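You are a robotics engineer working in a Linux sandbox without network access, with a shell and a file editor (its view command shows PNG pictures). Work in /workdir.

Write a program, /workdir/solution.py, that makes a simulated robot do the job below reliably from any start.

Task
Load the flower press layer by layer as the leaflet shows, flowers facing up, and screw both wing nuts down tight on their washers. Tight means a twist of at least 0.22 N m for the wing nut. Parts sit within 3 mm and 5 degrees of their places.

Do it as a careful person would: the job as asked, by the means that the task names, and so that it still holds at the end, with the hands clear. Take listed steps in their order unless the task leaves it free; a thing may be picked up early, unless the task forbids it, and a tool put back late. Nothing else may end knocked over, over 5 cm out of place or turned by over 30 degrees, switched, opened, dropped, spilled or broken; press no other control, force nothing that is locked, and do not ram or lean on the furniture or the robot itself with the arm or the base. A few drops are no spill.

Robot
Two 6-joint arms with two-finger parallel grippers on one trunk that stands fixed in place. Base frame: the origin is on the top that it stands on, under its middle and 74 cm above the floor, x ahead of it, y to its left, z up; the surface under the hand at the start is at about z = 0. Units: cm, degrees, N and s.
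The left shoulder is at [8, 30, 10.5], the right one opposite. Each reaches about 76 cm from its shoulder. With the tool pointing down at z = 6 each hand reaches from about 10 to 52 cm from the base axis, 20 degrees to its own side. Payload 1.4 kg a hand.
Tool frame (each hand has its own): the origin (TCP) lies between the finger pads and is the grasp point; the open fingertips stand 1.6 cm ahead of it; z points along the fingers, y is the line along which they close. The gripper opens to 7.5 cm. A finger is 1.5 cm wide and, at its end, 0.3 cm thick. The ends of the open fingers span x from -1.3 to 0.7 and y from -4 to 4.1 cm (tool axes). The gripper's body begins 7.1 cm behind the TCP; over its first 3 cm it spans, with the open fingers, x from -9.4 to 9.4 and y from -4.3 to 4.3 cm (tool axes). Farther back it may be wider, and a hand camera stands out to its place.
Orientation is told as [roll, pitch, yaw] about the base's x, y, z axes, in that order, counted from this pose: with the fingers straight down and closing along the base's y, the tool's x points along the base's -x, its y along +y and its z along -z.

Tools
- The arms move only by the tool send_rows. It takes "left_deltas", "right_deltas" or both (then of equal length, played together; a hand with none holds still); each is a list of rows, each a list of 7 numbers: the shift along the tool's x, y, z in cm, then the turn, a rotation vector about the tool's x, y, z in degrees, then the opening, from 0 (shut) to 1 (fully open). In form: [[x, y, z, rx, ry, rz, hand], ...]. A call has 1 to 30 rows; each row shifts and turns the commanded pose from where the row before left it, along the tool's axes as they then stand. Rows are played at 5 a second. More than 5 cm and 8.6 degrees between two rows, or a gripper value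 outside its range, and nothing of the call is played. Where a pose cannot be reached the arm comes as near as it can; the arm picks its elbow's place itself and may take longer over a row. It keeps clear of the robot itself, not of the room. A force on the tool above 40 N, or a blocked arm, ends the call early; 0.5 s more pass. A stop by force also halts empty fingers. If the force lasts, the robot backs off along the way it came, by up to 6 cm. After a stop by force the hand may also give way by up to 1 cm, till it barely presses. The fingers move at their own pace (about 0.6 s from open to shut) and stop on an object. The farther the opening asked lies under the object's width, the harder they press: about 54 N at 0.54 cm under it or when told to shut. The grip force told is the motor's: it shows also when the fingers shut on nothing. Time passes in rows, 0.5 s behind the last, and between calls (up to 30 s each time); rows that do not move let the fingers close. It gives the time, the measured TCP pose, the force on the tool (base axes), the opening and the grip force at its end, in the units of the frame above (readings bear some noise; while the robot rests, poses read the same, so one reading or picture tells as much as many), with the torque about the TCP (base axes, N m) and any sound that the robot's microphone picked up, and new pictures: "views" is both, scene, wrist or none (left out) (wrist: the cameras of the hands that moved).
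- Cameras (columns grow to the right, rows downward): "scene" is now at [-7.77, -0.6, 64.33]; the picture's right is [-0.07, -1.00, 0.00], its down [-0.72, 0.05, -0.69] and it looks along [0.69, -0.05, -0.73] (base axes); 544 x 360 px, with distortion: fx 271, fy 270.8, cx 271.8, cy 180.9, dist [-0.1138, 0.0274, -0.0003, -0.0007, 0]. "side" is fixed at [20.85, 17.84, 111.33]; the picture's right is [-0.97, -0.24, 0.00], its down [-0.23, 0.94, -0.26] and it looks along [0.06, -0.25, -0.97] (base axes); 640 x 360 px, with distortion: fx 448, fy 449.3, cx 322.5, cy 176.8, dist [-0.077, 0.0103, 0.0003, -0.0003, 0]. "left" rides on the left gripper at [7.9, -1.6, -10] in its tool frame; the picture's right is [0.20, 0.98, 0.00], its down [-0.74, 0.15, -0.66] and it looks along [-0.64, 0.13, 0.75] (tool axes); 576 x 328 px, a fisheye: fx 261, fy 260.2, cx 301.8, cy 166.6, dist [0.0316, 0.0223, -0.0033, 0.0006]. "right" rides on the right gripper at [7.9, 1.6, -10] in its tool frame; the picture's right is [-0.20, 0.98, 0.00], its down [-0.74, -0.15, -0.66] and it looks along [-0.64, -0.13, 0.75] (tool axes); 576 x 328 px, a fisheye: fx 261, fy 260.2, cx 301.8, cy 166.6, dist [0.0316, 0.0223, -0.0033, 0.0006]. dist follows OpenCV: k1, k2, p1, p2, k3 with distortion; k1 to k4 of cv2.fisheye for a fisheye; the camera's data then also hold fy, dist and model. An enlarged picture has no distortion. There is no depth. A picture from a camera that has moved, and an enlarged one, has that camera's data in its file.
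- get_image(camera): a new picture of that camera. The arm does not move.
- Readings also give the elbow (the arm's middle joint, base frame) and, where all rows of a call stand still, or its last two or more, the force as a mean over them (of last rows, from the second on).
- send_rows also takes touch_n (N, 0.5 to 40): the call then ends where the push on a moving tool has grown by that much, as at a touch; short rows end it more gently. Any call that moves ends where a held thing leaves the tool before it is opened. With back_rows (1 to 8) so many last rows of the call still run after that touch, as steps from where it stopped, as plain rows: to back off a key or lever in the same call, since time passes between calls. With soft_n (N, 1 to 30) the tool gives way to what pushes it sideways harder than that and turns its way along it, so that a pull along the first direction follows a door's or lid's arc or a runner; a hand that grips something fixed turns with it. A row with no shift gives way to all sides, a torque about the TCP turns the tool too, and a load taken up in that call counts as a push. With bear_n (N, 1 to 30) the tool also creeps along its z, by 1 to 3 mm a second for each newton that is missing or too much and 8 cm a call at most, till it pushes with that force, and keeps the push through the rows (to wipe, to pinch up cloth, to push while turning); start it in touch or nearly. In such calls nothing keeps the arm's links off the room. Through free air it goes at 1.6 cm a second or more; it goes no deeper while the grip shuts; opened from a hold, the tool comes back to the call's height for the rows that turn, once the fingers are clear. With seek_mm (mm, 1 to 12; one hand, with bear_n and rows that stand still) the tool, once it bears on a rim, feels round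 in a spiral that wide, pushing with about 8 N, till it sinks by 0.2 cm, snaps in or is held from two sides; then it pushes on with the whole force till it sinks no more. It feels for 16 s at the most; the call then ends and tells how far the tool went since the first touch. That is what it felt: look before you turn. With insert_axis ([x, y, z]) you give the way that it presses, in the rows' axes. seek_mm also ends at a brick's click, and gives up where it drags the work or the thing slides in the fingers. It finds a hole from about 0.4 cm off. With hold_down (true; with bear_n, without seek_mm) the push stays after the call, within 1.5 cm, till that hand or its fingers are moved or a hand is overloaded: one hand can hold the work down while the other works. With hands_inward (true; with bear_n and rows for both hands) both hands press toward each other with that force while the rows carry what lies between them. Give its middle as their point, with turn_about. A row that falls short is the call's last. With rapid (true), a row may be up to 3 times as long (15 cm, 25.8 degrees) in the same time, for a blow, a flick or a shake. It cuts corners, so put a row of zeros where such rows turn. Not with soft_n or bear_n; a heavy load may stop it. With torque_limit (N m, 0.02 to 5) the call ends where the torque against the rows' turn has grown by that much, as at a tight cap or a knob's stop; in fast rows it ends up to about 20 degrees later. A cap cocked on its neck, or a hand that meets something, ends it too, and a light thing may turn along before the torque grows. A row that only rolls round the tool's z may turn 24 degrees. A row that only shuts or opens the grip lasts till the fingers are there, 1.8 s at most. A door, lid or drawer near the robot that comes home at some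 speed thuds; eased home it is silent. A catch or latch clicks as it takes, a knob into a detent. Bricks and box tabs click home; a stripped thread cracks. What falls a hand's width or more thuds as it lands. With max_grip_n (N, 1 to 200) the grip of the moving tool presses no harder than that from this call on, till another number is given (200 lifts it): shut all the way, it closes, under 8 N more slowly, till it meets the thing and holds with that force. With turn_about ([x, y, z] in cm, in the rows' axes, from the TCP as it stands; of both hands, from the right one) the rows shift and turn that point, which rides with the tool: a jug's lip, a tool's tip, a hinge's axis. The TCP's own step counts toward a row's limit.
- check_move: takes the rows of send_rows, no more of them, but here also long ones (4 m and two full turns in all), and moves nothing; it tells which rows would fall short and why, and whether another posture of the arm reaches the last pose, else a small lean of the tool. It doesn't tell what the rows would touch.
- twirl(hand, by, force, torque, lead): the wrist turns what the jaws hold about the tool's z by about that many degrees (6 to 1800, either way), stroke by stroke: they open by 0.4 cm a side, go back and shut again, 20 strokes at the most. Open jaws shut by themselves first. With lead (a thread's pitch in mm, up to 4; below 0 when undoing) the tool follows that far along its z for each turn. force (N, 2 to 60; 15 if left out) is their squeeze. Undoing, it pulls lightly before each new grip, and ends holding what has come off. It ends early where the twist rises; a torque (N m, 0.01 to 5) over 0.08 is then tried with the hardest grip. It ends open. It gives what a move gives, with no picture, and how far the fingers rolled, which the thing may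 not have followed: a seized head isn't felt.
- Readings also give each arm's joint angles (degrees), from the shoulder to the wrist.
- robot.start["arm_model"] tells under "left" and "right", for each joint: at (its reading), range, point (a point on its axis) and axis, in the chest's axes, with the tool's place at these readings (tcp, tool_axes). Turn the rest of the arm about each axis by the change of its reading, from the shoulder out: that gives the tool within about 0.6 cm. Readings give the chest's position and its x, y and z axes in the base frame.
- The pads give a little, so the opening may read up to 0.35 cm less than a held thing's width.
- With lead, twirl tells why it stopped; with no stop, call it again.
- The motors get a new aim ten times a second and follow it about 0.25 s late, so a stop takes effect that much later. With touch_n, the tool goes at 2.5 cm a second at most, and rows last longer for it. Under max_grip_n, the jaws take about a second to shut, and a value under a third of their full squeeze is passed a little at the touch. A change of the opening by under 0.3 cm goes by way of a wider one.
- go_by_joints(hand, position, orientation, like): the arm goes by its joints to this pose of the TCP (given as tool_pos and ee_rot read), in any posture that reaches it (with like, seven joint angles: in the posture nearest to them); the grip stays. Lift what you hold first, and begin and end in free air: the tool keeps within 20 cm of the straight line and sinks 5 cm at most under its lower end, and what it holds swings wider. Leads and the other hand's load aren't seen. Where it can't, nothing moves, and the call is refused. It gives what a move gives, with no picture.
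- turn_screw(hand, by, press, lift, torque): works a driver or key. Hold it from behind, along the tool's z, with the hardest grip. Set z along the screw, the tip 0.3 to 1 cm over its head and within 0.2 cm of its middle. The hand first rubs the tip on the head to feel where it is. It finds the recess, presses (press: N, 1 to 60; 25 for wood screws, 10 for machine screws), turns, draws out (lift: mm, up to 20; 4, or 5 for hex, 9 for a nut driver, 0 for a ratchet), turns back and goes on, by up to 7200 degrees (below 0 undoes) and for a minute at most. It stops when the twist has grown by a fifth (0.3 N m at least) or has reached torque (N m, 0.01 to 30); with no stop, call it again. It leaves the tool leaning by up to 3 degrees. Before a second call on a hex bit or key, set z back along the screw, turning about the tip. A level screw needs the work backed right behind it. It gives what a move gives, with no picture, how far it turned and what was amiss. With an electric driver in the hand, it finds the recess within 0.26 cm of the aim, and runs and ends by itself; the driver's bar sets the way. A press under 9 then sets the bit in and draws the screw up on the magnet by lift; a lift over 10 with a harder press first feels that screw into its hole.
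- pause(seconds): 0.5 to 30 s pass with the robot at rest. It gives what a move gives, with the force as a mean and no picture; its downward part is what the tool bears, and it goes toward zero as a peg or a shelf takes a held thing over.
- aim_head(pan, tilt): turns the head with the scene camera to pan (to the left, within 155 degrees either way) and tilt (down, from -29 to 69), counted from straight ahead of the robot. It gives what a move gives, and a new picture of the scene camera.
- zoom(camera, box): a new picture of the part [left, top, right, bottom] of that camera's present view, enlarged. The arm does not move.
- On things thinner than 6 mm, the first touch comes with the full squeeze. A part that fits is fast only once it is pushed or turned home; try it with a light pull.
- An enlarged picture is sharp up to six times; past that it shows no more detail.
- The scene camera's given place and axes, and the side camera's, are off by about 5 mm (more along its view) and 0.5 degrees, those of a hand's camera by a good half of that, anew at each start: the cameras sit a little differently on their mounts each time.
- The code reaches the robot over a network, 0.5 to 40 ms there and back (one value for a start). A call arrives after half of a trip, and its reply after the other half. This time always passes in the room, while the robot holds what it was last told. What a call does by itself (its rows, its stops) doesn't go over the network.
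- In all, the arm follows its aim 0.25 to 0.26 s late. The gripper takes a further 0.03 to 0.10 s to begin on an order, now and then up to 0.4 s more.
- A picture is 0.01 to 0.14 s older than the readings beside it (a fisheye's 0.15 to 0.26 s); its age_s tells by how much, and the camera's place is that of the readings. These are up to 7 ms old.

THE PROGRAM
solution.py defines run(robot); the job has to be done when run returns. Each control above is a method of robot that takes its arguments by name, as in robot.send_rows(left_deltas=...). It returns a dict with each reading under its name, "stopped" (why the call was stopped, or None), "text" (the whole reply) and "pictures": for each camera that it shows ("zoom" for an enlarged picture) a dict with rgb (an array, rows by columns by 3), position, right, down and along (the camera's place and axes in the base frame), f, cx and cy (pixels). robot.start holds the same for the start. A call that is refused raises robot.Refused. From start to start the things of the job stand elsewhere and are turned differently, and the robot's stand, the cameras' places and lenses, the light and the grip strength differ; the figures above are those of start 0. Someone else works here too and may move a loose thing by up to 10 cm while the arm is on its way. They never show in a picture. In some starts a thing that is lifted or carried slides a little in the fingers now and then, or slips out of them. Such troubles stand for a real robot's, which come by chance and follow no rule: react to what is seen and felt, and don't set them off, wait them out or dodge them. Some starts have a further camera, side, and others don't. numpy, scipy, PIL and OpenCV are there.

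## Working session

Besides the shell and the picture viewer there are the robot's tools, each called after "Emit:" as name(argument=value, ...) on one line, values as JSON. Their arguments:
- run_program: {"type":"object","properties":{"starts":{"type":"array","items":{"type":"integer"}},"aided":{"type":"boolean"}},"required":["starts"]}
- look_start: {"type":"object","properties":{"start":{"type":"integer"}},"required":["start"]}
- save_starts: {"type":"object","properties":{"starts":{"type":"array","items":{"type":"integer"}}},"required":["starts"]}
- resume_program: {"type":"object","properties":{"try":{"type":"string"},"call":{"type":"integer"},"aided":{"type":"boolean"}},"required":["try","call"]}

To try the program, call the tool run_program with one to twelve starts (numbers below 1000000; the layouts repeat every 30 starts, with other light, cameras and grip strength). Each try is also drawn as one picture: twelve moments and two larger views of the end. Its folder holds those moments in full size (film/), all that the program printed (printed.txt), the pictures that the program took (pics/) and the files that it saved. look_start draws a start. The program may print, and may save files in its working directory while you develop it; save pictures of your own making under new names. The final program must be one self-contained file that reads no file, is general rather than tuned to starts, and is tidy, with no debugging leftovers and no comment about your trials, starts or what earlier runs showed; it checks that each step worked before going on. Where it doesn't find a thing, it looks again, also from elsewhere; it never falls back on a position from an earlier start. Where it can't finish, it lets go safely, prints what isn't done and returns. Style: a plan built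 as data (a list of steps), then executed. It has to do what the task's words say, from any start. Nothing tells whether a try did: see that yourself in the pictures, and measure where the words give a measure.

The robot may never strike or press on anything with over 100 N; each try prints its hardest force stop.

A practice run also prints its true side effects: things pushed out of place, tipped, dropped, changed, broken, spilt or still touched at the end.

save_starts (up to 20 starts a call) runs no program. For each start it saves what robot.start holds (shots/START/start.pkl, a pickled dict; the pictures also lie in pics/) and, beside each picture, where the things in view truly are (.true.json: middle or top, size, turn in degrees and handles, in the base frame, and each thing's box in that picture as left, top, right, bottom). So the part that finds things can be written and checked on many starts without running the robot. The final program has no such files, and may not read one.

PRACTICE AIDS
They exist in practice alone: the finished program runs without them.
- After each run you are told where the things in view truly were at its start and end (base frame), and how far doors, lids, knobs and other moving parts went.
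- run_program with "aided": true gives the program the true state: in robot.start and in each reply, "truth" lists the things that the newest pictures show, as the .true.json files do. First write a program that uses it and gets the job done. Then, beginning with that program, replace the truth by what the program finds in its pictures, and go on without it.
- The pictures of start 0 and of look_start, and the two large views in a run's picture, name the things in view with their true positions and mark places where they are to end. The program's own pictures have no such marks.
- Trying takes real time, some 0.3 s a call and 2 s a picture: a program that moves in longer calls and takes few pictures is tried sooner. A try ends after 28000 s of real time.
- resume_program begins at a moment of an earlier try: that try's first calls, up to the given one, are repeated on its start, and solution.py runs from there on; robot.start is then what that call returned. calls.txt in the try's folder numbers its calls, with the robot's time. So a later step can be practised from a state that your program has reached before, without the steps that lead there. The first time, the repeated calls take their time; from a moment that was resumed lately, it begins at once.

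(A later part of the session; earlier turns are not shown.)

View /workdir/tmp/a.png

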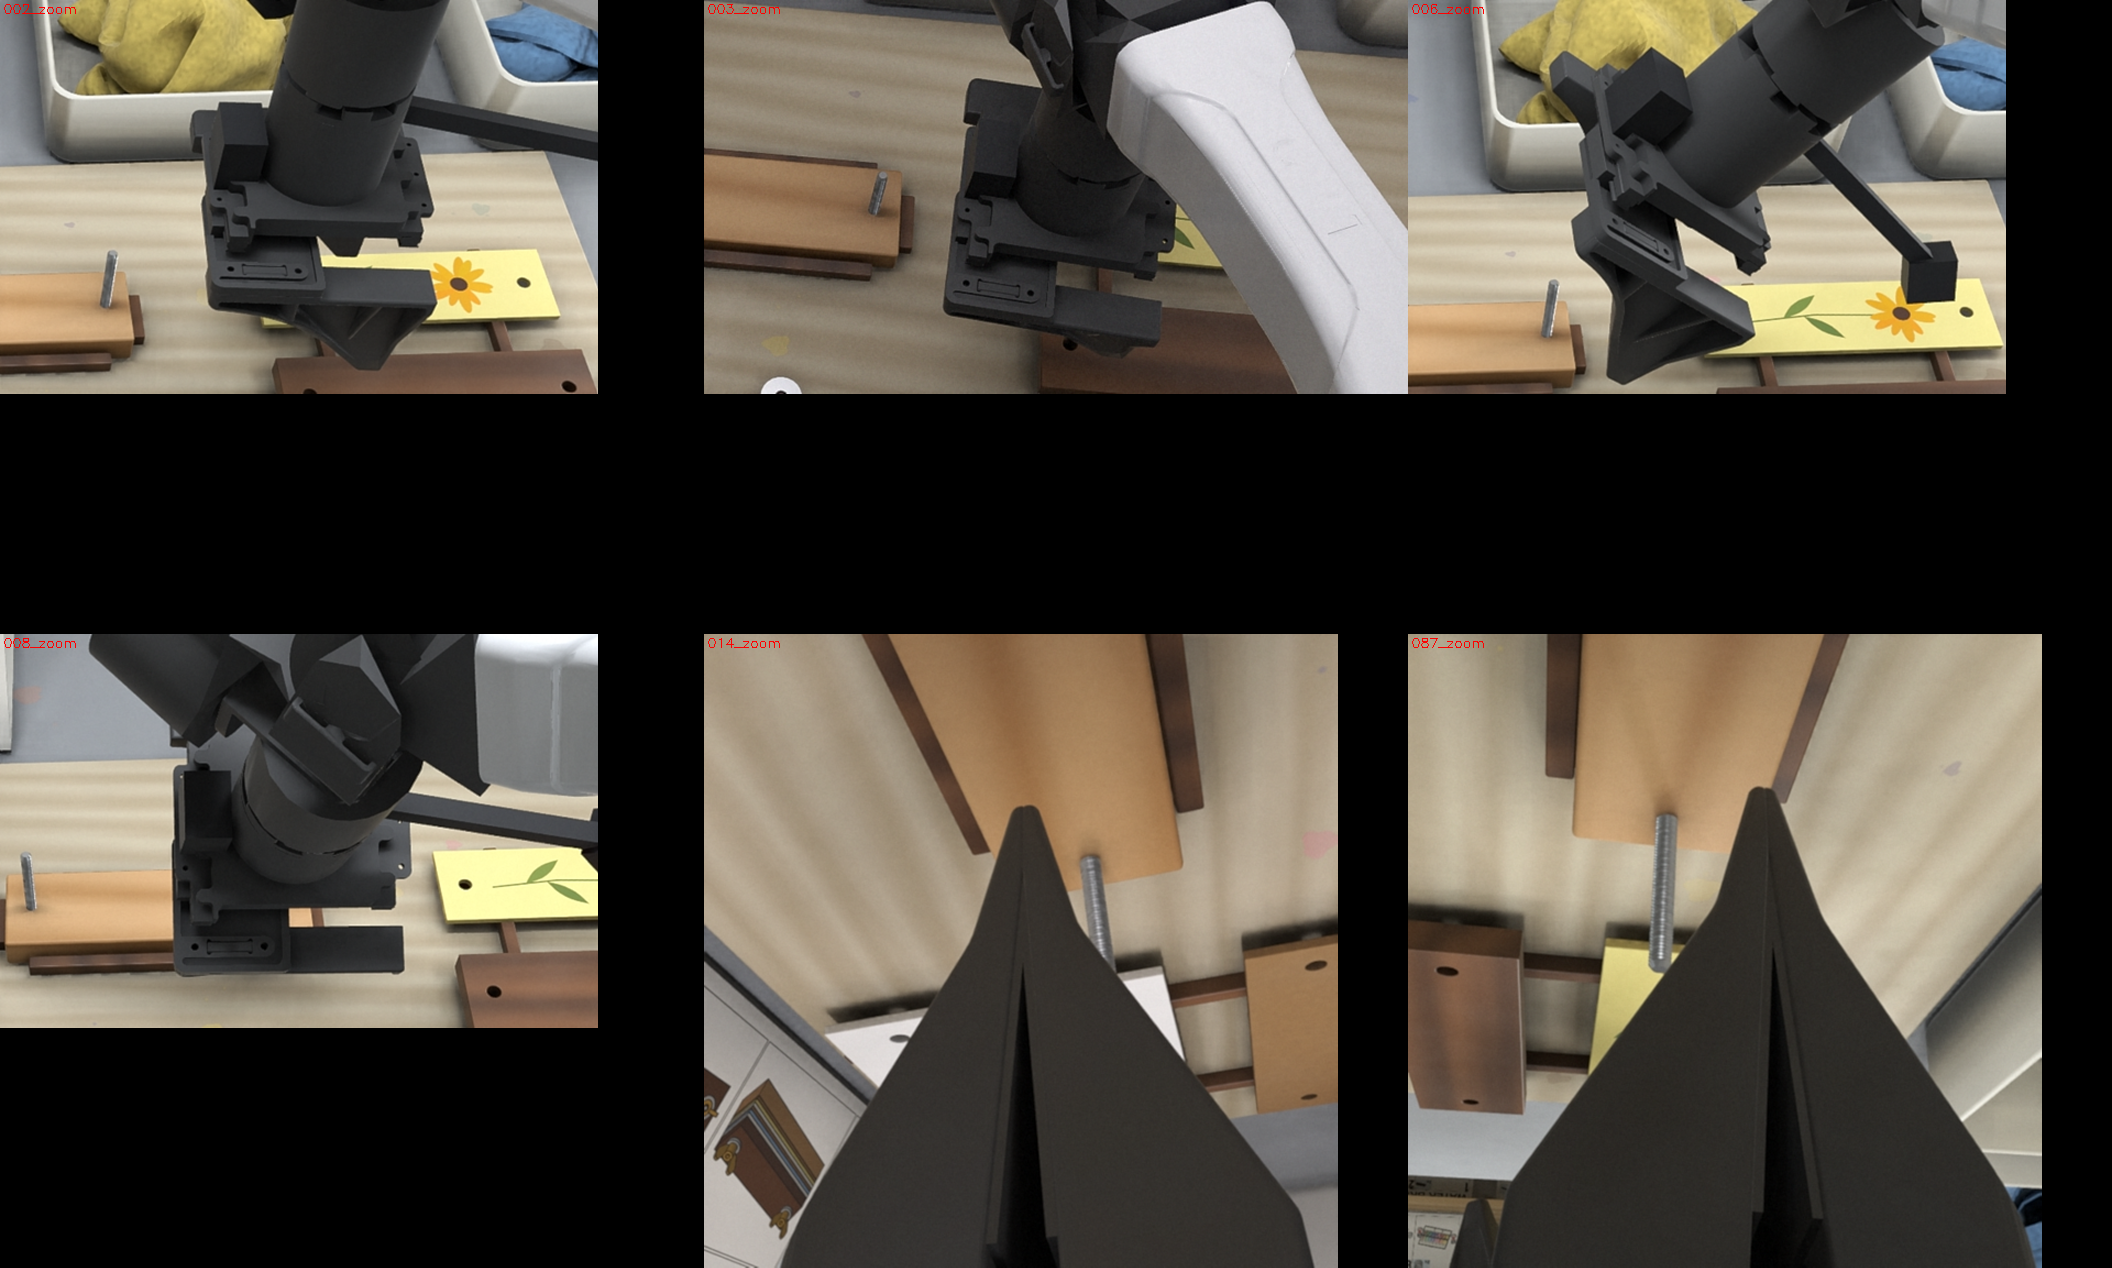

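```bash
cd /workdir; ls -la . dev tmp runs; cat dev/core0.py; cat dev/vis0.py
```

```text
.:
total 44
drwxr-xr-x  8 agent agent 4096 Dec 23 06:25 .
drwxr-xr-x 22 root  root  4096 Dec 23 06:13 ..
drwxr-xr-x  2 agent agent 4096 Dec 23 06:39 dev
drwxr-xr-x  2 agent agent 4096 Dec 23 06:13 pics
drwxr-xr-x  9 agent agent 4096 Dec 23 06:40 runs
drwxr-xr-x 32 agent agent 4096 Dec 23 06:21 shots
-rw-r--r--  1 agent agent 9355 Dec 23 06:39 solution.py
drwxr-xr-x  3 agent agent 4096 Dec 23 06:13 start0
drwxr-xr-x  2 agent agent 4096 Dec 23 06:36 tmp

dev:
total 28
drwxr-xr-x 2 agent agent 4096 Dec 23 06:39 .
drwxr-xr-x 8 agent agent 4096 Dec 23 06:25 ..
-rw-r--r-- 1 agent agent 2868 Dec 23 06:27 core0.py
-rw-r--r-- 1 agent agent 1180 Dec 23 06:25 e1.py
-rw-r--r-- 1 agent agent 2064 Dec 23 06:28 e2.py
-rw-r--r-- 1 agent agent 2579 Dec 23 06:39 e3.py
-rw-r--r-- 1 agent agent 3908 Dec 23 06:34 vis0.py

runs:
total 36
drwxr-xr-x 9 agent agent 4096 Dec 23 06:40 .
drwxr-xr-x 8 agent agent 4096 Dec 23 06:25 ..
drwxr-xr-x 4 agent agent 4096 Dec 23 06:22 003_start0
drwxr-xr-x 4 agent agent 4096 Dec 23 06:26 004_start0
drwxr-xr-x 4 agent agent 4096 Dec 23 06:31 005_start1
drwxr-xr-x 4 agent agent 4096 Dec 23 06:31 005_start5
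drwxr-xr-x 4 agent agent 4096 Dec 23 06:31 005_start6
drwxr-xr-x 4 agent agent 4096 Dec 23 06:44 006_start1
drwxr-xr-x 4 agent agent 4096 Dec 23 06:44 006_start5

tmp:
total 12812
drwxr-xr-x 2 agent agent    4096 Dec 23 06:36 .
drwxr-xr-x 8 agent agent    4096 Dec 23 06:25 ..
-rw-r--r-- 1 agent agent 2205543 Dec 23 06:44 a.png
-rw-r--r-- 1 agent agent 1781924 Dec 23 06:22 b.png
-rw-r--r-- 1 agent agent     733 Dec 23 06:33 camfit.pkl
-rw-r--r-- 1 agent agent    1722 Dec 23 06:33 g1.py
-rw-r--r-- 1 agent agent    3562 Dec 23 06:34 g2.py
-rw-r--r-- 1 agent agent    2695 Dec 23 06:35 g3.py
-rw-r--r-- 1 agent agent    1122 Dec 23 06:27 k1.py
-rw-r--r-- 1 agent agent     356 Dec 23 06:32 l.py
-rw-r--r-- 1 agent agent 2656632 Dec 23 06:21 m0.png
-rw-r--r-- 1 agent agent 2619542 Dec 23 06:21 m1.png
-rw-r--r-- 1 agent agent 2529489 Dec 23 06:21 m2.png
-rw-r--r-- 1 agent agent  890379 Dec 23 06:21 m3.png
-rw-r--r-- 1 agent agent     633 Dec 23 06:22 mont.py
-rw-r--r-- 1 agent agent  373017 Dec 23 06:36 pnp.pkl
-rw-r--r-- 1 agent agent     935 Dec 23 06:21 sum.py
-rw-r--r-- 1 agent agent    1038 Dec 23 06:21 sum2.py
import numpy as np, cv2, pickle, time
from scipy.spatial.transform import Rotation as Rot
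np.set_printoptions(precision=2,suppress=True,linewidth=200)
R0=np.diag([-1.,1,-1])
def rv(v): return Rot.from_rotvec(np.asarray(v,float),degrees=True).as_matrix()
def tov(R): return Rot.from_matrix(R).as_rotvec(degrees=True)
def rpy(r,p,y): return Rot.from_euler('xyz',[r,p,y],degrees=True).as_matrix()@R0
class Arm:
    def __init__(s,robot,side):
        s.robot,s.side=robot,side; s.take(robot.start); s.cp,s.cR=s.p.copy(),s.R.copy(); s.g=1.
    def take(s,r):
        s.r=r; s.p=np.array(r[s.side+'_tool_pos']); s.R=rpy(*r[s.side+'_ee_rot']); s.q=np.array(r[s.side+'_joint angles']); s.F=np.array(r[s.side+'_ft_force']); s.gap=r[s.side+'_finger_gap']
    def rows(s,p,R,g,step=3,turn=7,hold=0):
        d=p-s.cp; w=tov(s.cR.T@R); n=max(1,int(np.ceil(max(np.linalg.norm(d)/step,np.linalg.norm(w)/turn))))
        out=[]
        for i in range(n):
            Ri=s.cR@rv(w*i/n); out.append([*(Ri.T@d/n),*(w/n),g])
        out+=[[0,0,0,0,0,0,g]]*hold
        return [[float(x) for x in r] for r in out]
    def cmd(s,p,R,g=None,step=3,turn=7,hold=0,**kw):
        if g is not None: s.g=g
        p=np.asarray(p,float); rows=s.rows(p,R,s.g,step,turn,hold)
        for i in range(0,len(rows),30):
            r=s.robot.send_rows(**{s.side+'_deltas':rows[i:i+30]},**kw); s.take(r)
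            if r['stopped']:
                print('STOP',r['stopped']); s.cp,s.cR=s.p.copy(),s.R.copy(); return r
        s.cp,s.cR=p.copy(),R.copy(); return r
    def go(s,p,R,n=2,**kw):
        p=np.asarray(p,float); r=s.cmd(p,R,**kw)
        for i in range(n):
            r=s.cmd(s.cp+p-s.p,R@s.R.T@s.cR)
        return r
class Kin:
    USED=[0,1,3,4,5,6]
    def __init__(s,model,chest):
        u=s.USED; s.q0=np.array(model['at'])[u]; s.lim=np.array(model['range'])[u]
        s.pt=np.array(model['point'])[u]+chest; a=np.array(model['axis'])[u]; s.ax=a/np.linalg.norm(a,axis=1)[:,None]
        s.p0=np.array(model['tcp'])+chest; U,_,V=np.linalg.svd(np.array(model['tool_axes']).T); s.Rt=U@V
    def fk(s,q,jac=False):
        R=np.eye(3); t=np.zeros(3); A=[];P=[]
        for a,c,d in zip(s.ax,s.pt,np.radians(q-s.q0)):
            A.append(R@a); P.append(R@c+t)
            Q=cv2.Rodrigues(a*d)[0]; t=R@(c-Q@c)+t; R=R@Q
        p=R@s.p0+t
        if not jac: return p,R@s.Rt
        A=np.array(A); J=np.vstack([np.radians(np.cross(A,p-np.array(P))).T,A.T])
        return p,R@s.Rt,J
    def ik(s,p,R,q=None,clip=True):
        q=s.q0.copy() if q is None else np.array(q,float)
        for i in range(60):
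            p1,R1,J=s.fk(q,True); e=np.r_[p-p1,tov(R@R1.T)]
            if np.abs(e).max()<1e-4: break
            d=np.linalg.solve(J.T@J+1e-4*np.eye(6),J.T@e); q=q+d*min(1,15/np.abs(d).max())
            if clip: q=np.clip(q,s.lim[:,0],s.lim[:,1])
        return q,np.abs(e).max()
from scipy import ndimage as ndi
from scipy.optimize import least_squares
class Cam:
    def __init__(s,p):
        s.pos=np.array(p['position'],float); U,_,V=np.linalg.svd(np.array([p['right'],p['down'],p['along']],float).T); s.R=U@V
        s.f=np.array([p['f'],p.get('fy',p['f'])]); s.c=np.array([p['cx'],p['cy']]); s.model=p.get('model','pin'); s.k=p.get('dist'); s.rgb=p['rgb']
        s.h,s.w=s.rgb.shape[:2]; s.img=s.rgb.astype(np.float32)
    def moved(s,d):
        c=Cam.__new__(Cam); c.__dict__.update(s.__dict__); c.pos=s.pos+d[:3]; c.R=rv(d[3:6])@s.R; return c
    def px(s,X):
        d=(np.asarray(X,float)-s.pos)@s.R
        if s.model=='fisheye':
            r=np.hypot(d[...,0],d[...,1])+1e-12; t=np.arctan2(r,d[...,2]); t2=t*t; k=s.k
            u=d[...,:2]*(t*(1+t2*(k[0]+t2*(k[1]+t2*(k[2]+t2*k[3]))))/r)[...,None]
        else:
            u=d[...,:2]/np.maximum(d[...,2:],1e-3)
            if s.model=='radial':
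                k=s.k; x,y=u[...,0],u[...,1]; r2=np.minimum(x*x+y*y,4); g=1+r2*(k[0]+r2*(k[1]+r2*k[4]))
                u=np.stack([x*g+2*k[2]*x*y+k[3]*(r2+2*x*x),y*g+k[2]*(r2+2*y*y)+2*k[3]*x*y],-1)
        return u*s.f+s.c
    def ray(s,uv):
        uv=np.asarray(uv,float); u=(uv-s.c)/s.f
        if s.model=='fisheye':
            rd=np.hypot(u[...,0],u[...,1])+1e-12; t=rd.copy(); k=s.k
            for i in range(12): t2=t*t; t=rd/(1+t2*(k[0]+t2*(k[1]+t2*(k[2]+t2*k[3]))))
            d=np.concatenate([u*(np.sin(t)/rd)[...,None],np.cos(t)[...,None]],-1)
        else:
            v=u.copy()
            if s.model=='radial':
                for i in range(15):
                    d=np.concatenate([v,np.ones_like(v[...,:1])],-1); v=v+u-(s.px(d@s.R.T+s.pos)-s.c)/s.f
            d=np.concatenate([v,np.ones_like(v[...,:1])],-1); d=d/np.linalg.norm(d,axis=-1,keepdims=True)
        return d@s.R.T
    def onz(s,uv,z):
        d=s.ray(uv); return s.pos+d*((z-s.pos[2])/d[...,2:])
    def sample(s,uv,img=None):
        img=s.img if img is None else img
        sh=uv.shape[:-1]; m=uv.reshape(sh[0],-1,2).astype(np.float32)
        return cv2.remap(img,m[...,0],m[...,1],cv2.INTER_LINEAR,borderMode=cv2.BORDER_REPLICATE).reshape(*sh,-1)
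def seg(a,b,step=.4,trim=.2):
    a,b=np.array(a,float),np.array(b,float); L=np.linalg.norm(b-a); n=max(2,int(L/step)) if np.isscalar(step) else step[0]
    t=np.linspace(trim/L,1-trim/L,n)[:,None]; return a+t*(b-a),np.tile((b-a)/L,(n,1))
def circ(c,r,n=24):
    a=np.arange(n)*2*np.pi/n; u=np.c_[np.cos(a),np.sin(a),0*a]; return np.array(c)+r*u,np.c_[-u[:,1],u[:,0],0*a]
def draw(cam,P,sc=2,col=(255,0,0),im=None):
    if im is None: im=cv2.resize(cam.rgb,None,fx=sc,fy=sc,interpolation=cv2.INTER_CUBIC)
    for u in (cam.px(P)+.5)*sc-.5:
        if np.all(np.abs(u)<1e4): cv2.circle(im,(int(u[0]*16),int(u[1]*16)),12,col,-1,cv2.LINE_AA,4)
    return im
def edges(cam,P,T,L,sig=1.):
    u=cam.px(P); t=cam.px(P+.02*T)-u; t/=np.linalg.norm(t,axis=1,keepdims=True)+1e-9; n=np.c_[-t[:,1],t[:,0]]
    s=np.arange(-L-3,L+3.01,.5); g=u[:,None,None]+s[None,:,None,None]*n[:,None,None]+np.array([-1.5,0,1.5])[None,None,:,None]*t[:,None,None]
    pr=cam.sample(g).mean(2); d=ndi.gaussian_filter1d(pr,2*sig,axis=1,order=1)*2; m=np.linalg.norm(d,axis=2)
    w=np.exp(-.5*(s/L)**2)*(np.abs(s)<=L); pk=np.zeros_like(m); pk[:,1:-1]=(m[:,1:-1]>=m[:,:-2])&(m[:,1:-1]>m[:,2:])
    i=np.clip(np.argmax(m*w*pk,1),1,len(s)-2); k=np.arange(len(P)); a,b,c=m[k,i-1],m[k,i],m[k,i+1]
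    o=s[i]+.5*np.clip(.5*(a-c)/(a-2*b+c-1e-9),-1,1); ok=(b>4)&(np.abs(o)<=L)&(u[:,0]>4)&(u[:,1]>4)&(u[:,0]<cam.w-5)&(u[:,1]<cam.h-5)
    return u+o[:,None]*n,n,ok,b
def gn(res,x,scale,it=3,eps=1e-3):
    x=np.array(x,float); r=res(x); J=np.array([(res(x+eps*e)-r)/eps for e in np.eye(len(x))]).T; d=np.zeros(len(x))
    for i in range(it*2):
        w=1/(1+((r+J@d)/scale)**2); H=J.T@(J*w[:,None])+1e-6*np.eye(len(x)); d=-np.linalg.solve(H,J.T@(w*r))
    return x+d,r+J@d,H
```

```bash
cd /workdir; cat tmp/g2.py; cat tmp/g3.py; cat dev/e3.py; cat shots/0/pics/000_scene.true.json | head -120
```

```text
exec(open('dev/core0.py').read()); exec(open('dev/vis0.py').read())
c0=np.array([37.5,-3,0]); CF=pickle.load(open('tmp/camfit.pkl','rb'))
strips=[(-15,25.5,3),(-6.8,25.5,3),(1.4,25.5,3),(9.6,25.5,3),(-15,-25.5,3),(-6.8,-25.5,3.8),(1.4,-25.5,3)]
G=dict(zb=3.6,bw=2.6,bl=8.8,fx0=2.7,fx1=3.48,fy=7.3,fz=2.6,ey0=8.9,ey1=9.68,ex=1.55,ry=5.28,rw=.4,rx0=-18.4,rx1=13.0,rx2=4.8,py=9.,pr=.25,pz=2.6,br=.3,tr=.18,tz=8.5,wz=3.,wr=1.1,whr=.35,bx0=-19.5,bx1=13.5,by=38.,bz=1.8,hy=7.3)
def boxes(g):
    B=[([-g['bw'],-g['bl'],1.8],[g['bw'],g['bl'],g['zb']])]
    for s in(-1,1):
        B.append(([min(s*g['fx0'],s*g['fx1']),-g['fy'],1.8],[max(s*g['fx0'],s*g['fx1']),g['fy'],g['fz']]))
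        B.append(([-g['ex'],min(s*g['ey0'],s*g['ey1']),1.8],[g['ex'],max(s*g['ey0'],s*g['ey1']),g['fz']]))
        for t in(-1,1):
            y=s*25.5+t*g['ry']; B.append(([g['rx0'],y-g['rw'],1.8],[g['rx1'] if s>0 else g['rx2'],y+g['rw'],2.6]))
    B.append(([g['bx0'],-g['by'],0],[g['bx1'],g['by'],g['bz']]))
    for x,y,z in strips: B.append(([x-2.6,y-8.8,2.6],[x+2.6,y+8.8,z]))
    return [(np.array(a)+c0,np.array(b)+c0) for a,b in B]
B0=boxes(G)
def model(cam,g):
    E=[]
    for (lo,hi),(l0,h0) in zip(boxes(g),B0):
        lh=np.array([lo,hi]); vis=np.array([cam.pos<l0,cam.pos>h0])
        for a in range(3):
            b,c=(a+1)%3,(a+2)%3
            for i in(0,1):
                for j in(0,1):
                    if vis[i,b]!=vis[j,c]:
                        p=np.zeros(3);p[b]=lh[i,b];p[c]=lh[j,c];q=p.copy();p[a]=lo[a];q[a]=hi[a]
                        E.append(seg(p,q,[max(2,int((h0[a]-l0[a])/.35))],.15))
    def cyl(c,r,z0,z1):
        v=cam.pos-c; n=np.array([-v[1],v[0],0]); n/=np.linalg.norm(n)
        for s in(-1,1): E.append(seg(c+s*r*n+[0,0,z0],c+s*r*n+[0,0,z1],[10],.1))
    for s in(-1,1):
        c=c0+[0,s*g['hy'],0]; cyl(c,g['br'],3.8,8.3); E.append(circ(c+[0,0,g['tz']],g['tr'],12))
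        cyl(c0+[-11,s*g['py'],0],g['pr'],1.8,2.4); E.append(circ(c0+[-11,s*g['py'],g['pz']],g['pr']*.7,12))
        E.append(circ(c0+[-11,3*s,g['wz']],g['wr'])); E.append(circ(c0+[-11,3*s,g['wz']],g['whr']))
    return np.vstack([e[0] for e in E]),np.vstack([e[1] for e in E])
def hidden(cam,P,g):
    d=cam.pos-P; h=np.zeros(len(P),bool)
    for lo,hi in boxes(g):
        a=(lo+.02-P)/d; b=(hi-.02-P)/d; t0=np.minimum(a,b).max(1); t1=np.maximum(a,b).min(1); h|=(t1>t0)&(t1>0)
    return h
cams=[];grp=[];X=[]
for st in(5,1,6):
  log=pickle.load(open(f'runs/005_start{st}/log.pkl','rb'))
  for name in('scene','side'):
    for l in log:
        if l[0]=='zoom' and l[1]==name: cams.append(Cam(l[3])); grp.append(len(X))
    X.append(CF[st,name][:6])
keys=list(G); x=np.r_[[G[k] for k in keys],np.ravel(X)]; x0=x.copy(); n=len(keys)
for L in(8,6,4,3,2,2):
    g=dict(zip(keys,x)); M=[]
    for c,k in zip(cams,grp):
        cm=c.moved(x[n+6*k:n+6*k+6]); P,T=model(c,g); u,nn,ok,b=edges(cm,P,T,L); M.append((u,nn,ok&~hidden(cm,P,g)))
    def res(y):
        g=dict(zip(keys,y)); mc={}
        for c,k in zip(cams,grp):
            if k not in mc: mc[k]=model(c,g)[0]
        return np.concatenate([(((c.moved(y[n+6*k:n+6*k+6]).px(mc[k])-m[0])*m[1]).sum(1))[m[2]] for c,k,m in zip(cams,grp,M)]+[(y-x0)[:n]*.5])
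    x,rr,H=gn(res,x,L/4)
    print({k:round(float(v),3) for k,v in zip(keys,x)},np.median(np.abs(rr)))
g=dict(zip(keys,x)); ims=[]
for i in(0,1,6,7):
    c=cams[i];k=grp[i];cm=c.moved(x[n+6*k:n+6*k+6]);P=model(c,g)[0]; ims.append(draw(cm,P[~hidden(cm,P,g)],1.7)[:600,:920])
cv2.imwrite('tmp/a.png',np.vstack([np.hstack(ims[:2]),np.hstack(ims[2:])])[...,::-1])
exec(open('dev/core0.py').read()); exec(open('dev/vis0.py').read())
import sys
src=open('tmp/g2.py').read(); exec(src[src.index('c0='):src.index('cams=[]')])
G.update(zb=3.8,fx0=2.68,fx1=3.48,fy=7.48,fz=2.7,ey0=8.88,ey1=9.68,ex=1.56,ry=5.2,rw=.38,rx0=-18.3,rx1=12.4,rx2=4.1,pr=.27,pz=2.75,br=.29,tr=.19,whr=.34); B0=boxes(G)
def dark(cam):
    g=cam.img; mx=g.max(2); mn=g.min(2); m=((mx<95)&(mx-mn<14)).astype(np.uint8)
    m=cv2.morphologyEx(m,cv2.MORPH_OPEN,np.ones((5,5),np.uint8)); return cv2.dilate(m,np.ones((9,9),np.uint8))
def coarse(cam,P,T,mask):
    g=cv2.GaussianBlur(cam.img,(0,0),1.5); gx=cv2.Sobel(g,-1,1,0)/8; gy=cv2.Sobel(g,-1,0,1)/8
    maps=[np.minimum(np.linalg.norm(gx*np.cos(a)+gy*np.sin(a),axis=2),15)*(1-mask)+4*mask for a in np.arange(8)*np.pi/8]
    maps=[cv2.copyMakeBorder(m.astype(np.float32),50,50,50,50,cv2.BORDER_CONSTANT,value=4) for m in maps]; best=(-1,)
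    S=45
    for rz in np.arange(-6,6.1,1.5):
        c=cam.moved(np.r_[0,0,0,cam.R[:,2]*rz]); u=c.px(P); t=c.px(P+.02*T)-u; k=np.round((np.arctan2(t[:,0],-t[:,1])%np.pi)/(np.pi/8)).astype(int)%8
        ok=(u[:,0]>0)&(u[:,1]>0)&(u[:,0]<cam.w-1)&(u[:,1]<cam.h-1); acc=np.zeros((2*S+1,2*S+1),np.float32)
        for (x,y),kk,w in zip(np.round(u[ok]).astype(int)+50,k[ok],np.linalg.norm(t[ok],axis=1)): acc+=w*maps[kk][y-S:y+S+1,x-S:x+S+1]
        j=np.unravel_index(acc.argmax(),acc.shape)
        if acc[j]>best[0]: best=(acc[j],rz,j[1]-S,j[0]-S)
    _,rz,dx,dy=best
    return np.r_[0,0,0,cam.R@np.array([np.degrees(dy/cam.f[0]),-np.degrees(dx/cam.f[0]),rz])]
def pnp(cam):
    mask=dark(cam); P,T=model(cam,G); v=~hidden(cam,P,G); P,T=P[v],T[v]
    x=coarse(cam,P,T,mask)
    for L in(14,10,7,5,3,2,2):
        cm=cam.moved(x); P,T=model(cam,G); u,n,ok,b=edges(cm,P,T,L); ok&=~hidden(cm,P,G); ok&=cm.sample(u[:,None],mask)[:,0,0]==0
        x,r,H=gn(lambda y:((cam.moved(y).px(P[ok])-u[ok])*n[ok]).sum(1),x,L/4)
    return x,r,P[ok],H
if __name__=='__main__':
  out=[]
  for st in(5,1,6):
    log=pickle.load(open(f'runs/005_start{st}/log.pkl','rb')); ims=[]
    for i,(t,h,r,p,c) in enumerate(log):
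        if r is None: continue
        cam=Cam(p); x,rr,P,H=pnp(cam); R=rpy(*r[h+'_ee_rot']); tcp=np.array(r[h+'_tool_pos']); dt=x[:3]+(rv(x[3:])-np.eye(3))@(tcp-cam.pos)
        print(st,i,t,h[0],tcp,'cam',x,'tcp',dt,'rot(tool)',R.T@x[3:],len(rr),round(np.median(np.abs(rr)),2),round(np.mean(np.abs(rr)<.7),2))
        out.append((st,i,h,r,{k:v for k,v in p.items() if k!='rgb'},x,np.mean(np.abs(rr)<.7),H))
        ims.append(draw(cam.moved(x),P,1))
    if st==5: cv2.imwrite('tmp/a.png',np.vstack([np.hstack(ims[i:i+3]) for i in(3,6,9,12,15)])[...,::-1])
  pickle.dump(out,open('tmp/pnp.pkl','wb'))
def proj(p,X):
    return Cam(p).px(X)
def run(robot):
    T=robot.start['truth']; c=np.array([t for t in T if t['name']=='press base'][0]['centre']); c[2]=0
    log=[]; p=robot.start['pictures']['scene']
    def z(cam,X,w,p,tag='zoom',a=None):
        u,v=proj(p,X); r=robot.zoom(camera=cam,box=[int(u-w),int(v-w*.62),int(u+w),int(v+w*.62)])
        log.append((tag,cam,a and {k:v for k,v in a.r.items() if k not in('pictures','truth')},r['pictures']['zoom'],None))
    for side,s in(('right',-1),('left',1)):
        a=Arm(robot,side); K=Kin(robot.start['arm_model'][side],np.array(robot.start['chest position']))
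        def snap(tag):
            r=robot.get_image(camera=a.side); log.append((tag,a.side,{k:v for k,v in a.r.items() if k not in('pictures','truth')},r['pictures'][a.side],(a.cp,a.cR))); return r['pictures'][a.side]
        def path(ways):
            rows=[]
            for q,step,turn in ways:
                P,R=K.fk(q); rows+=a.rows(P,R,a.g,step,turn); a.cp,a.cR=P,R
            r=robot.send_rows(**{side+'_deltas':rows}); a.take(r); assert not r['stopped']
        if s<0:
            a.cmd([32,-22,12],rpy(0,0,90)); z('scene',[32,-18,18],70,p)
            ps=robot.start['pictures']['side']; z('side',[32,-18,18],70,ps)
            R=rv([40,0,0])@rpy(0,0,90); a.cmd([32,-12,14],R); z('scene',[32,-16,20],70,p)
            R=rv([0,-30,0])@rpy(0,0,90); a.cmd([32,-12,14],R); z('scene',[28,-9,20],70,p)
        P=c+[0,s*4,11.5]; R=rv([-s*20,0,0])@rpy(0,0,-s*90)
        a.cmd(P+[0,0,1],R,g=1); snap('open')
        a.cmd(P+[0,0,1],R,g=0,hold=4); snap('shut'); robot.zoom(camera=side,box=[220,90,380,250])
        a.cmd(P+[0,0,1],R,g=.4,hold=4); snap('half')
        a.cmd(P+[0,0,1],R,g=.7,hold=4)
        rng=np.random.default_rng(1)
        for mode in ('side','slow','degauss'):
          for i in range(8):
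            d=np.zeros(3) if i<4 else np.r_[rng.uniform(-.2,.2,2),0]
            q,e=K.ik(P+d,R); qu,e2=K.ik(P+d+[0,0,1.5],R); assert e<.01 and e2<.01
            o=np.array([2.,0,0,0,2.5,4])
            if mode=='side': path([(qu+o,3,7),(qu+o,3,7),(qu*.5+q*.5,.6,2),(q,.3,1)])
            if mode=='slow': path([(qu+o,3,7),(qu+o,3,7),(qu*.5+q*.5+o*.2,.4,1),(q,.1,.2)])
            if mode=='degauss':
                o=np.array([1.2,1,-1.2,1.5,2,3]); path([(q+o*(-1)**k*(1-k/12),.1 if 0 else 5,8) for k in range(13) for _ in range(2)])
            print(side,mode,d,a.p-P-d,tov(a.R@R.T),a.q[Kin.USED]-q)
            snap(mode); log[-1]=log[-1][:4]+((P+d,R),)
        a.cmd([34,s*30,12],rpy(0,0,-s*60))
    pickle.dump(log,open('log.pkl','wb'))
{"time_s": 0.0, "things": [{"name": "press card", "centre": [30.7, 12.5, 2.8], "size": [17.6, 5.2, 0.4], "yaw": -90.0, "tilt": 0, "foot_top_z": [2.6, 3.0], "box": [179, 226, 248, 249]}, {"name": "yellow flower sheet", "centre": [38.9, -38.5, 2.8], "size": [17.6, 5.2, 0.4], "yaw": -90.0, "tilt": 0, "foot_top_z": [2.6, 3.0], "box": [360, 193, 419, 211]}, {"name": "white blotter", "centre": [38.9, 12.5, 2.8], "size": [17.6, 5.2, 0.4], "yaw": -90.0, "tilt": 0, "foot_top_z": [2.6, 3.0], "box": [184, 203, 248, 222]}, {"name": "press card", "centre": [22.5, -38.5, 2.8], "size": [17.6, 5.2, 0.4], "yaw": -90.0, "tilt": 0, "foot_top_z": [2.6, 3.0], "box": [377, 242, 414, 264]}, {"name": "blue flower sheet", "centre": [22.5, 12.5, 2.8], "size": [17.6, 5.2, 0.4], "yaw": -90.0, "tilt": 0, "foot_top_z": [2.6, 3.0], "box": [174, 254, 248, 280]}, {"name": "white blotter", "centre": [47.1, 12.5, 2.8], "size": [17.6, 5.2, 0.4], "yaw": -90.0, "tilt": 0, "foot_top_z": [2.6, 3.0], "box": [188, 183, 247, 199]}, {"name": "press plate", "centre": [30.7, -38.5, 3.2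], "size": [17.6, 5.2, 1.2], "yaw": -90.0, "tilt": 0, "foot_top_z": [2.6, 3.8], "box": [368, 214, 419, 236]}, {"name": "press washer", "centre": [26.5, -10.0, 2.9], "size": [2.2, 2.2, 0.3], "yaw": -90.0, "tilt": 0, "foot_top_z": [2.7, 3.0], "box": [297, 242, 306, 250]}, {"name": "press washer", "centre": [26.5, -16.0, 2.9], "size": [2.2, 2.2, 0.3], "yaw": -90.0, "tilt": 0, "foot_top_z": [2.7, 3.0], "box": [321, 241, 329, 249]}, {"name": "wing nut", "centre": [25.3, -0.6, 2.9], "size": [4.0, 1.5, 2.2], "yaw": -54.0, "tilt": 0, "foot_top_z": [1.8, 4.0], "box": [259, 247, 272, 257]}, {"name": "wing nut", "centre": [23.0, -20.3, 2.9], "size": [4.0, 1.5, 2.2], "yaw": 9.0, "tilt": 0, "foot_top_z": [1.8, 4.0], "box": [340, 247, 350, 262]}, {"name": "press base", "centre": [37.5, -13.0, 5.1], "size": [17.6, 5.2, 6.7], "yaw": -90.0, "tilt": 0, "foot_top_z": [1.8, 8.5], "box": [275, 196, 340, 222]}, {"name": "drawing board", "centre": [34.5, -13.0, 1.5], "size": [76.0, 33.0, 3.0], "yaw": -90.0, "tilt": 0, "foot_top_z": [0.0, 3.1], "box": [158, 174, 464, 291]}, {"name": "yellow painting shirt", "centre": [62.1, -28.9, 3.8], "corners": [[53.0, -26.4, 5.6], [64.7, -40.3, 1.0], [72.2, -28.5, 0.6], [64.7, -19.8, 2.2]], "top_z": 11.8, "own_corners": [[64.4, -25.9, 0.5], [63.4, -31.7, 0.5], [65.3, -38.4, 0.5], [57.8, -23.9, 0.5]], "lies_open": 0.18, "neck": [61.7, -32.4, 6.4], "box": [313, 129, 361, 165]}, {"name": "washing basket", "centre": [62.7, -30.0, 3.0], "size": [23.6, 20.4, 6.0], "yaw": -90.0, "tilt": 0, "foot_top_z": [0.0, 6.0], "box": [306, 125, 379, 177]}, {"name": "flower press leaflet", "centre": [62.7, 14.3, 13.3], "size": [42.0, 19.3, 26.5], "yaw": -88.0, "tilt": 0, "foot_top_z": [0.0, 26.5], "box": [133, 80, 280, 186]}]}
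```

View /workdir/start0/pics/000_scene.png

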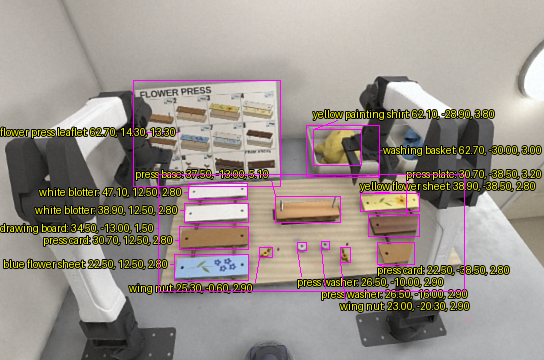

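```bash
cd /workdir; ls runs/006_start1 runs/006_start1/pics | head -100; ls runs/004_start0/pics runs/003_start0/pics; cat tmp/mont.py; cat tmp/g1.py; cat tmp/sum2.py
```

```text
runs/006_start1:
calls.txt
film
film.png
log.pkl
pics
printed.txt
solution.py

runs/006_start1/pics:
000_left.json
000_left.png
000_right.json
000_right.png
000_scene.json
000_scene.png
000_side.json
000_side.png
002_zoom.json
002_zoom.png
003_zoom.json
003_zoom.png
006_zoom.json
006_zoom.png
008_zoom.json
008_zoom.png
010_right.json
010_right.png
013_right.json
013_right.png
014_zoom.json
014_zoom.png
016_right.json
016_right.png
020_right.json
020_right.png
022_right.json
022_right.png
024_right.json
024_right.png
027_right.json
027_right.png
029_right.json
029_right.png
031_right.json
031_right.png
034_right.json
034_right.png
036_right.json
036_right.png
039_right.json
039_right.png
041_right.json
041_right.png
044_right.json
044_right.png
046_right.json
046_right.png
049_right.json
049_right.png
051_right.json
051_right.png
054_right.json
054_right.png
056_right.json
056_right.png
059_right.json
059_right.png
062_right.json
062_right.png
065_right.json
065_right.png
068_right.json
068_right.png
071_right.json
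071_right.png
074_right.json
074_right.png
077_right.json
077_right.png
080_right.json
080_right.png
084_left.json
084_left.png
086_left.json
086_left.png
087_zoom.json
087_zoom.png
089_left.json
089_left.png
093_left.json
093_left.png
095_left.json
095_left.png
098_left.json
098_left.png
100_left.json
100_left.png
102_left.json
102_left.png
runs/003_start0/pics:
000_left.json
000_left.png
000_right.json
000_right.png
000_scene.json
000_scene.png
000_side.json
000_side.png
001_scene.json
001_scene.png
003_zoom.json
003_zoom.png
004_zoom.json
004_zoom.png
005_zoom.json
005_zoom.png
006_zoom.json
006_zoom.png
007_zoom.json
007_zoom.png
008_zoom.json
008_zoom.png
009_zoom.json
009_zoom.png
010_zoom.json
010_zoom.png

runs/004_start0/pics:
000_left.json
000_left.png
000_right.json
000_right.png
000_scene.json
000_scene.png
000_side.json
000_side.png
008_right.json
008_right.png
009_zoom.json
009_zoom.png
010_zoom.json
010_zoom.png
011_zoom.json
011_zoom.png
021_right.json
021_right.png
031_right.json
031_right.png
041_right.json
041_right.png
051_right.json
051_right.png
062_right.json
062_right.png
072_right.json
072_right.png
import sys, cv2, numpy as np
# usage: mont.py out cols scale files...
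out,cols,sc=sys.argv[1],int(sys.argv[2]),float(sys.argv[3])
ims=[cv2.imread(f) for f in sys.argv[4:]]
ims=[cv2.resize(i,None,fx=sc,fy=sc,interpolation=cv2.INTER_CUBIC if sc>1 else cv2.INTER_AREA) for i in ims]
h=max(i.shape[0] for i in ims); w=max(i.shape[1] for i in ims)
rows=(len(ims)+cols-1)//cols
M=np.zeros((rows*h,cols*w,3),np.uint8)
for k,(i,f) in enumerate(zip(ims,sys.argv[4:])):
    M[k//cols*h:k//cols*h+i.shape[0],k%cols*w:k%cols*w+i.shape[1]]=i
    cv2.putText(M,f.split('/')[-1][:-4],(k%cols*w+3,k//cols*h+13),0,.45,(0,0,255),1)
cv2.imwrite(out,M)
exec(open('dev/core0.py').read()); exec(open('dev/vis0.py').read())
c0=np.array([37.5,-3,0])
strips=[(-15,25.5,3),(-6.8,25.5,3),(1.4,25.5,3),(9.6,25.5,3),(-15,-25.5,3),(-6.8,-25.5,3.8),(1.4,-25.5,3)]
def model(cam,hy=7.2,hr=.4):
    E=[]
    for x,y,z in strips:
        c=c0+[x,y,0]; v=cam.pos-c
        for sx in(-1,1):
            zz=z if v[0]*sx<2.6 else 2.6
            E.append(seg(c+[sx*2.6,-8.8,zz],c+[sx*2.6,8.8,zz],[30]))
            zz=z if v[1]*sx<8.8 else 2.6
            E.append(seg(c+[-2.6,sx*8.8,zz],c+[2.6,sx*8.8,zz],[12]))
            E.append(circ(c+[0,sx*hy,z],hr))
    for sy in(-1,1): E.append(circ(c0+[-11,3*sy,3],1.1,24))
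    return np.vstack([e[0] for e in E]),np.vstack([e[1] for e in E])
out={}
for st in(5,1,6):
  log=pickle.load(open(f'runs/005_start{st}/log.pkl','rb'))
  for name in('scene','side'):
    cams=[Cam(l[3]) for l in log if l[0]=='zoom' and l[1]==name]; full=[Cam(l[3]) for l in log if l[0]=='full' and l[1]==name][0]
    x=np.r_[np.zeros(6),7.2,.4]
    for L,cs,nx in [(5,[full],6)]*3+[(2,[full],6)]*2+[(8,cams,8),(5,cams,8),(3,cams,8),(2,cams,8),(2,cams,8)]:
        M=[edges(c.moved(x),*model(c,*x[6:]),L) for c in cs]
        def res(y):
            y=np.r_[y,x[nx:]]; P=model(cs[0],*y[6:])[0]
            return np.concatenate([(((c.moved(y).px(P)-m[0])*m[1]).sum(1))[m[2]] for c,m in zip(cs,M)])
        r=least_squares(res,x[:nx],loss='cauchy',f_scale=L/5); x[:nx]=r.x
    print(st,name,x,np.median(np.abs(r.fun)),len(r.fun)); out[st,name]=x
    if st==5 and name=='scene':
        cv2.imwrite('tmp/a.png',np.vstack([np.hstack([draw(c.moved(x),model(c,*x[6:])[0],1.6)[:560] for c in cams[i:i+2]]) for i in(0,2,4)])[...,::-1])
pickle.dump(out,open('tmp/camfit.pkl','wb'))
import pickle, json, glob, numpy as np, cv2
for s in range(30):
    th={}
    for f in glob.glob(f'shots/{s}/pics/*.true.json'):
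        for t in json.load(open(f))['things']:
            th[(t['name'],tuple(t['centre']))]=t
    L=list(th.values())
    b=[t for t in L if t['name']=='press base'][0]
    c=np.array(b['centre'])
    sig=sorted((t['name'][:9],round(t['centre'][0]-c[0],1),round(t['centre'][1]-c[1],1),t['yaw']) for t in L if t['name'] in('white blotter','press card','press plate','press washer','blue flower sheet','yellow flower sheet','drawing board'))
    if s==0: sig0=sig; print(sig)
    lf=[t for t in L if 'leaflet' in t['name']]
    print(s,b['centre'],b['yaw'],sig==sig0,[(t['centre'],t['yaw'],t['tilt']) for t in L if t['name']=='wing nut'],lf[0]['centre'], lf[0]['yaw'],sorted(set(t['name'] for t in L)-{'white blotter','press card','press plate','press washer','blue flower sheet','yellow flower sheet','drawing board','wing nut','press base','flower press leaflet','washing basket','yellow painting shirt'}))
```

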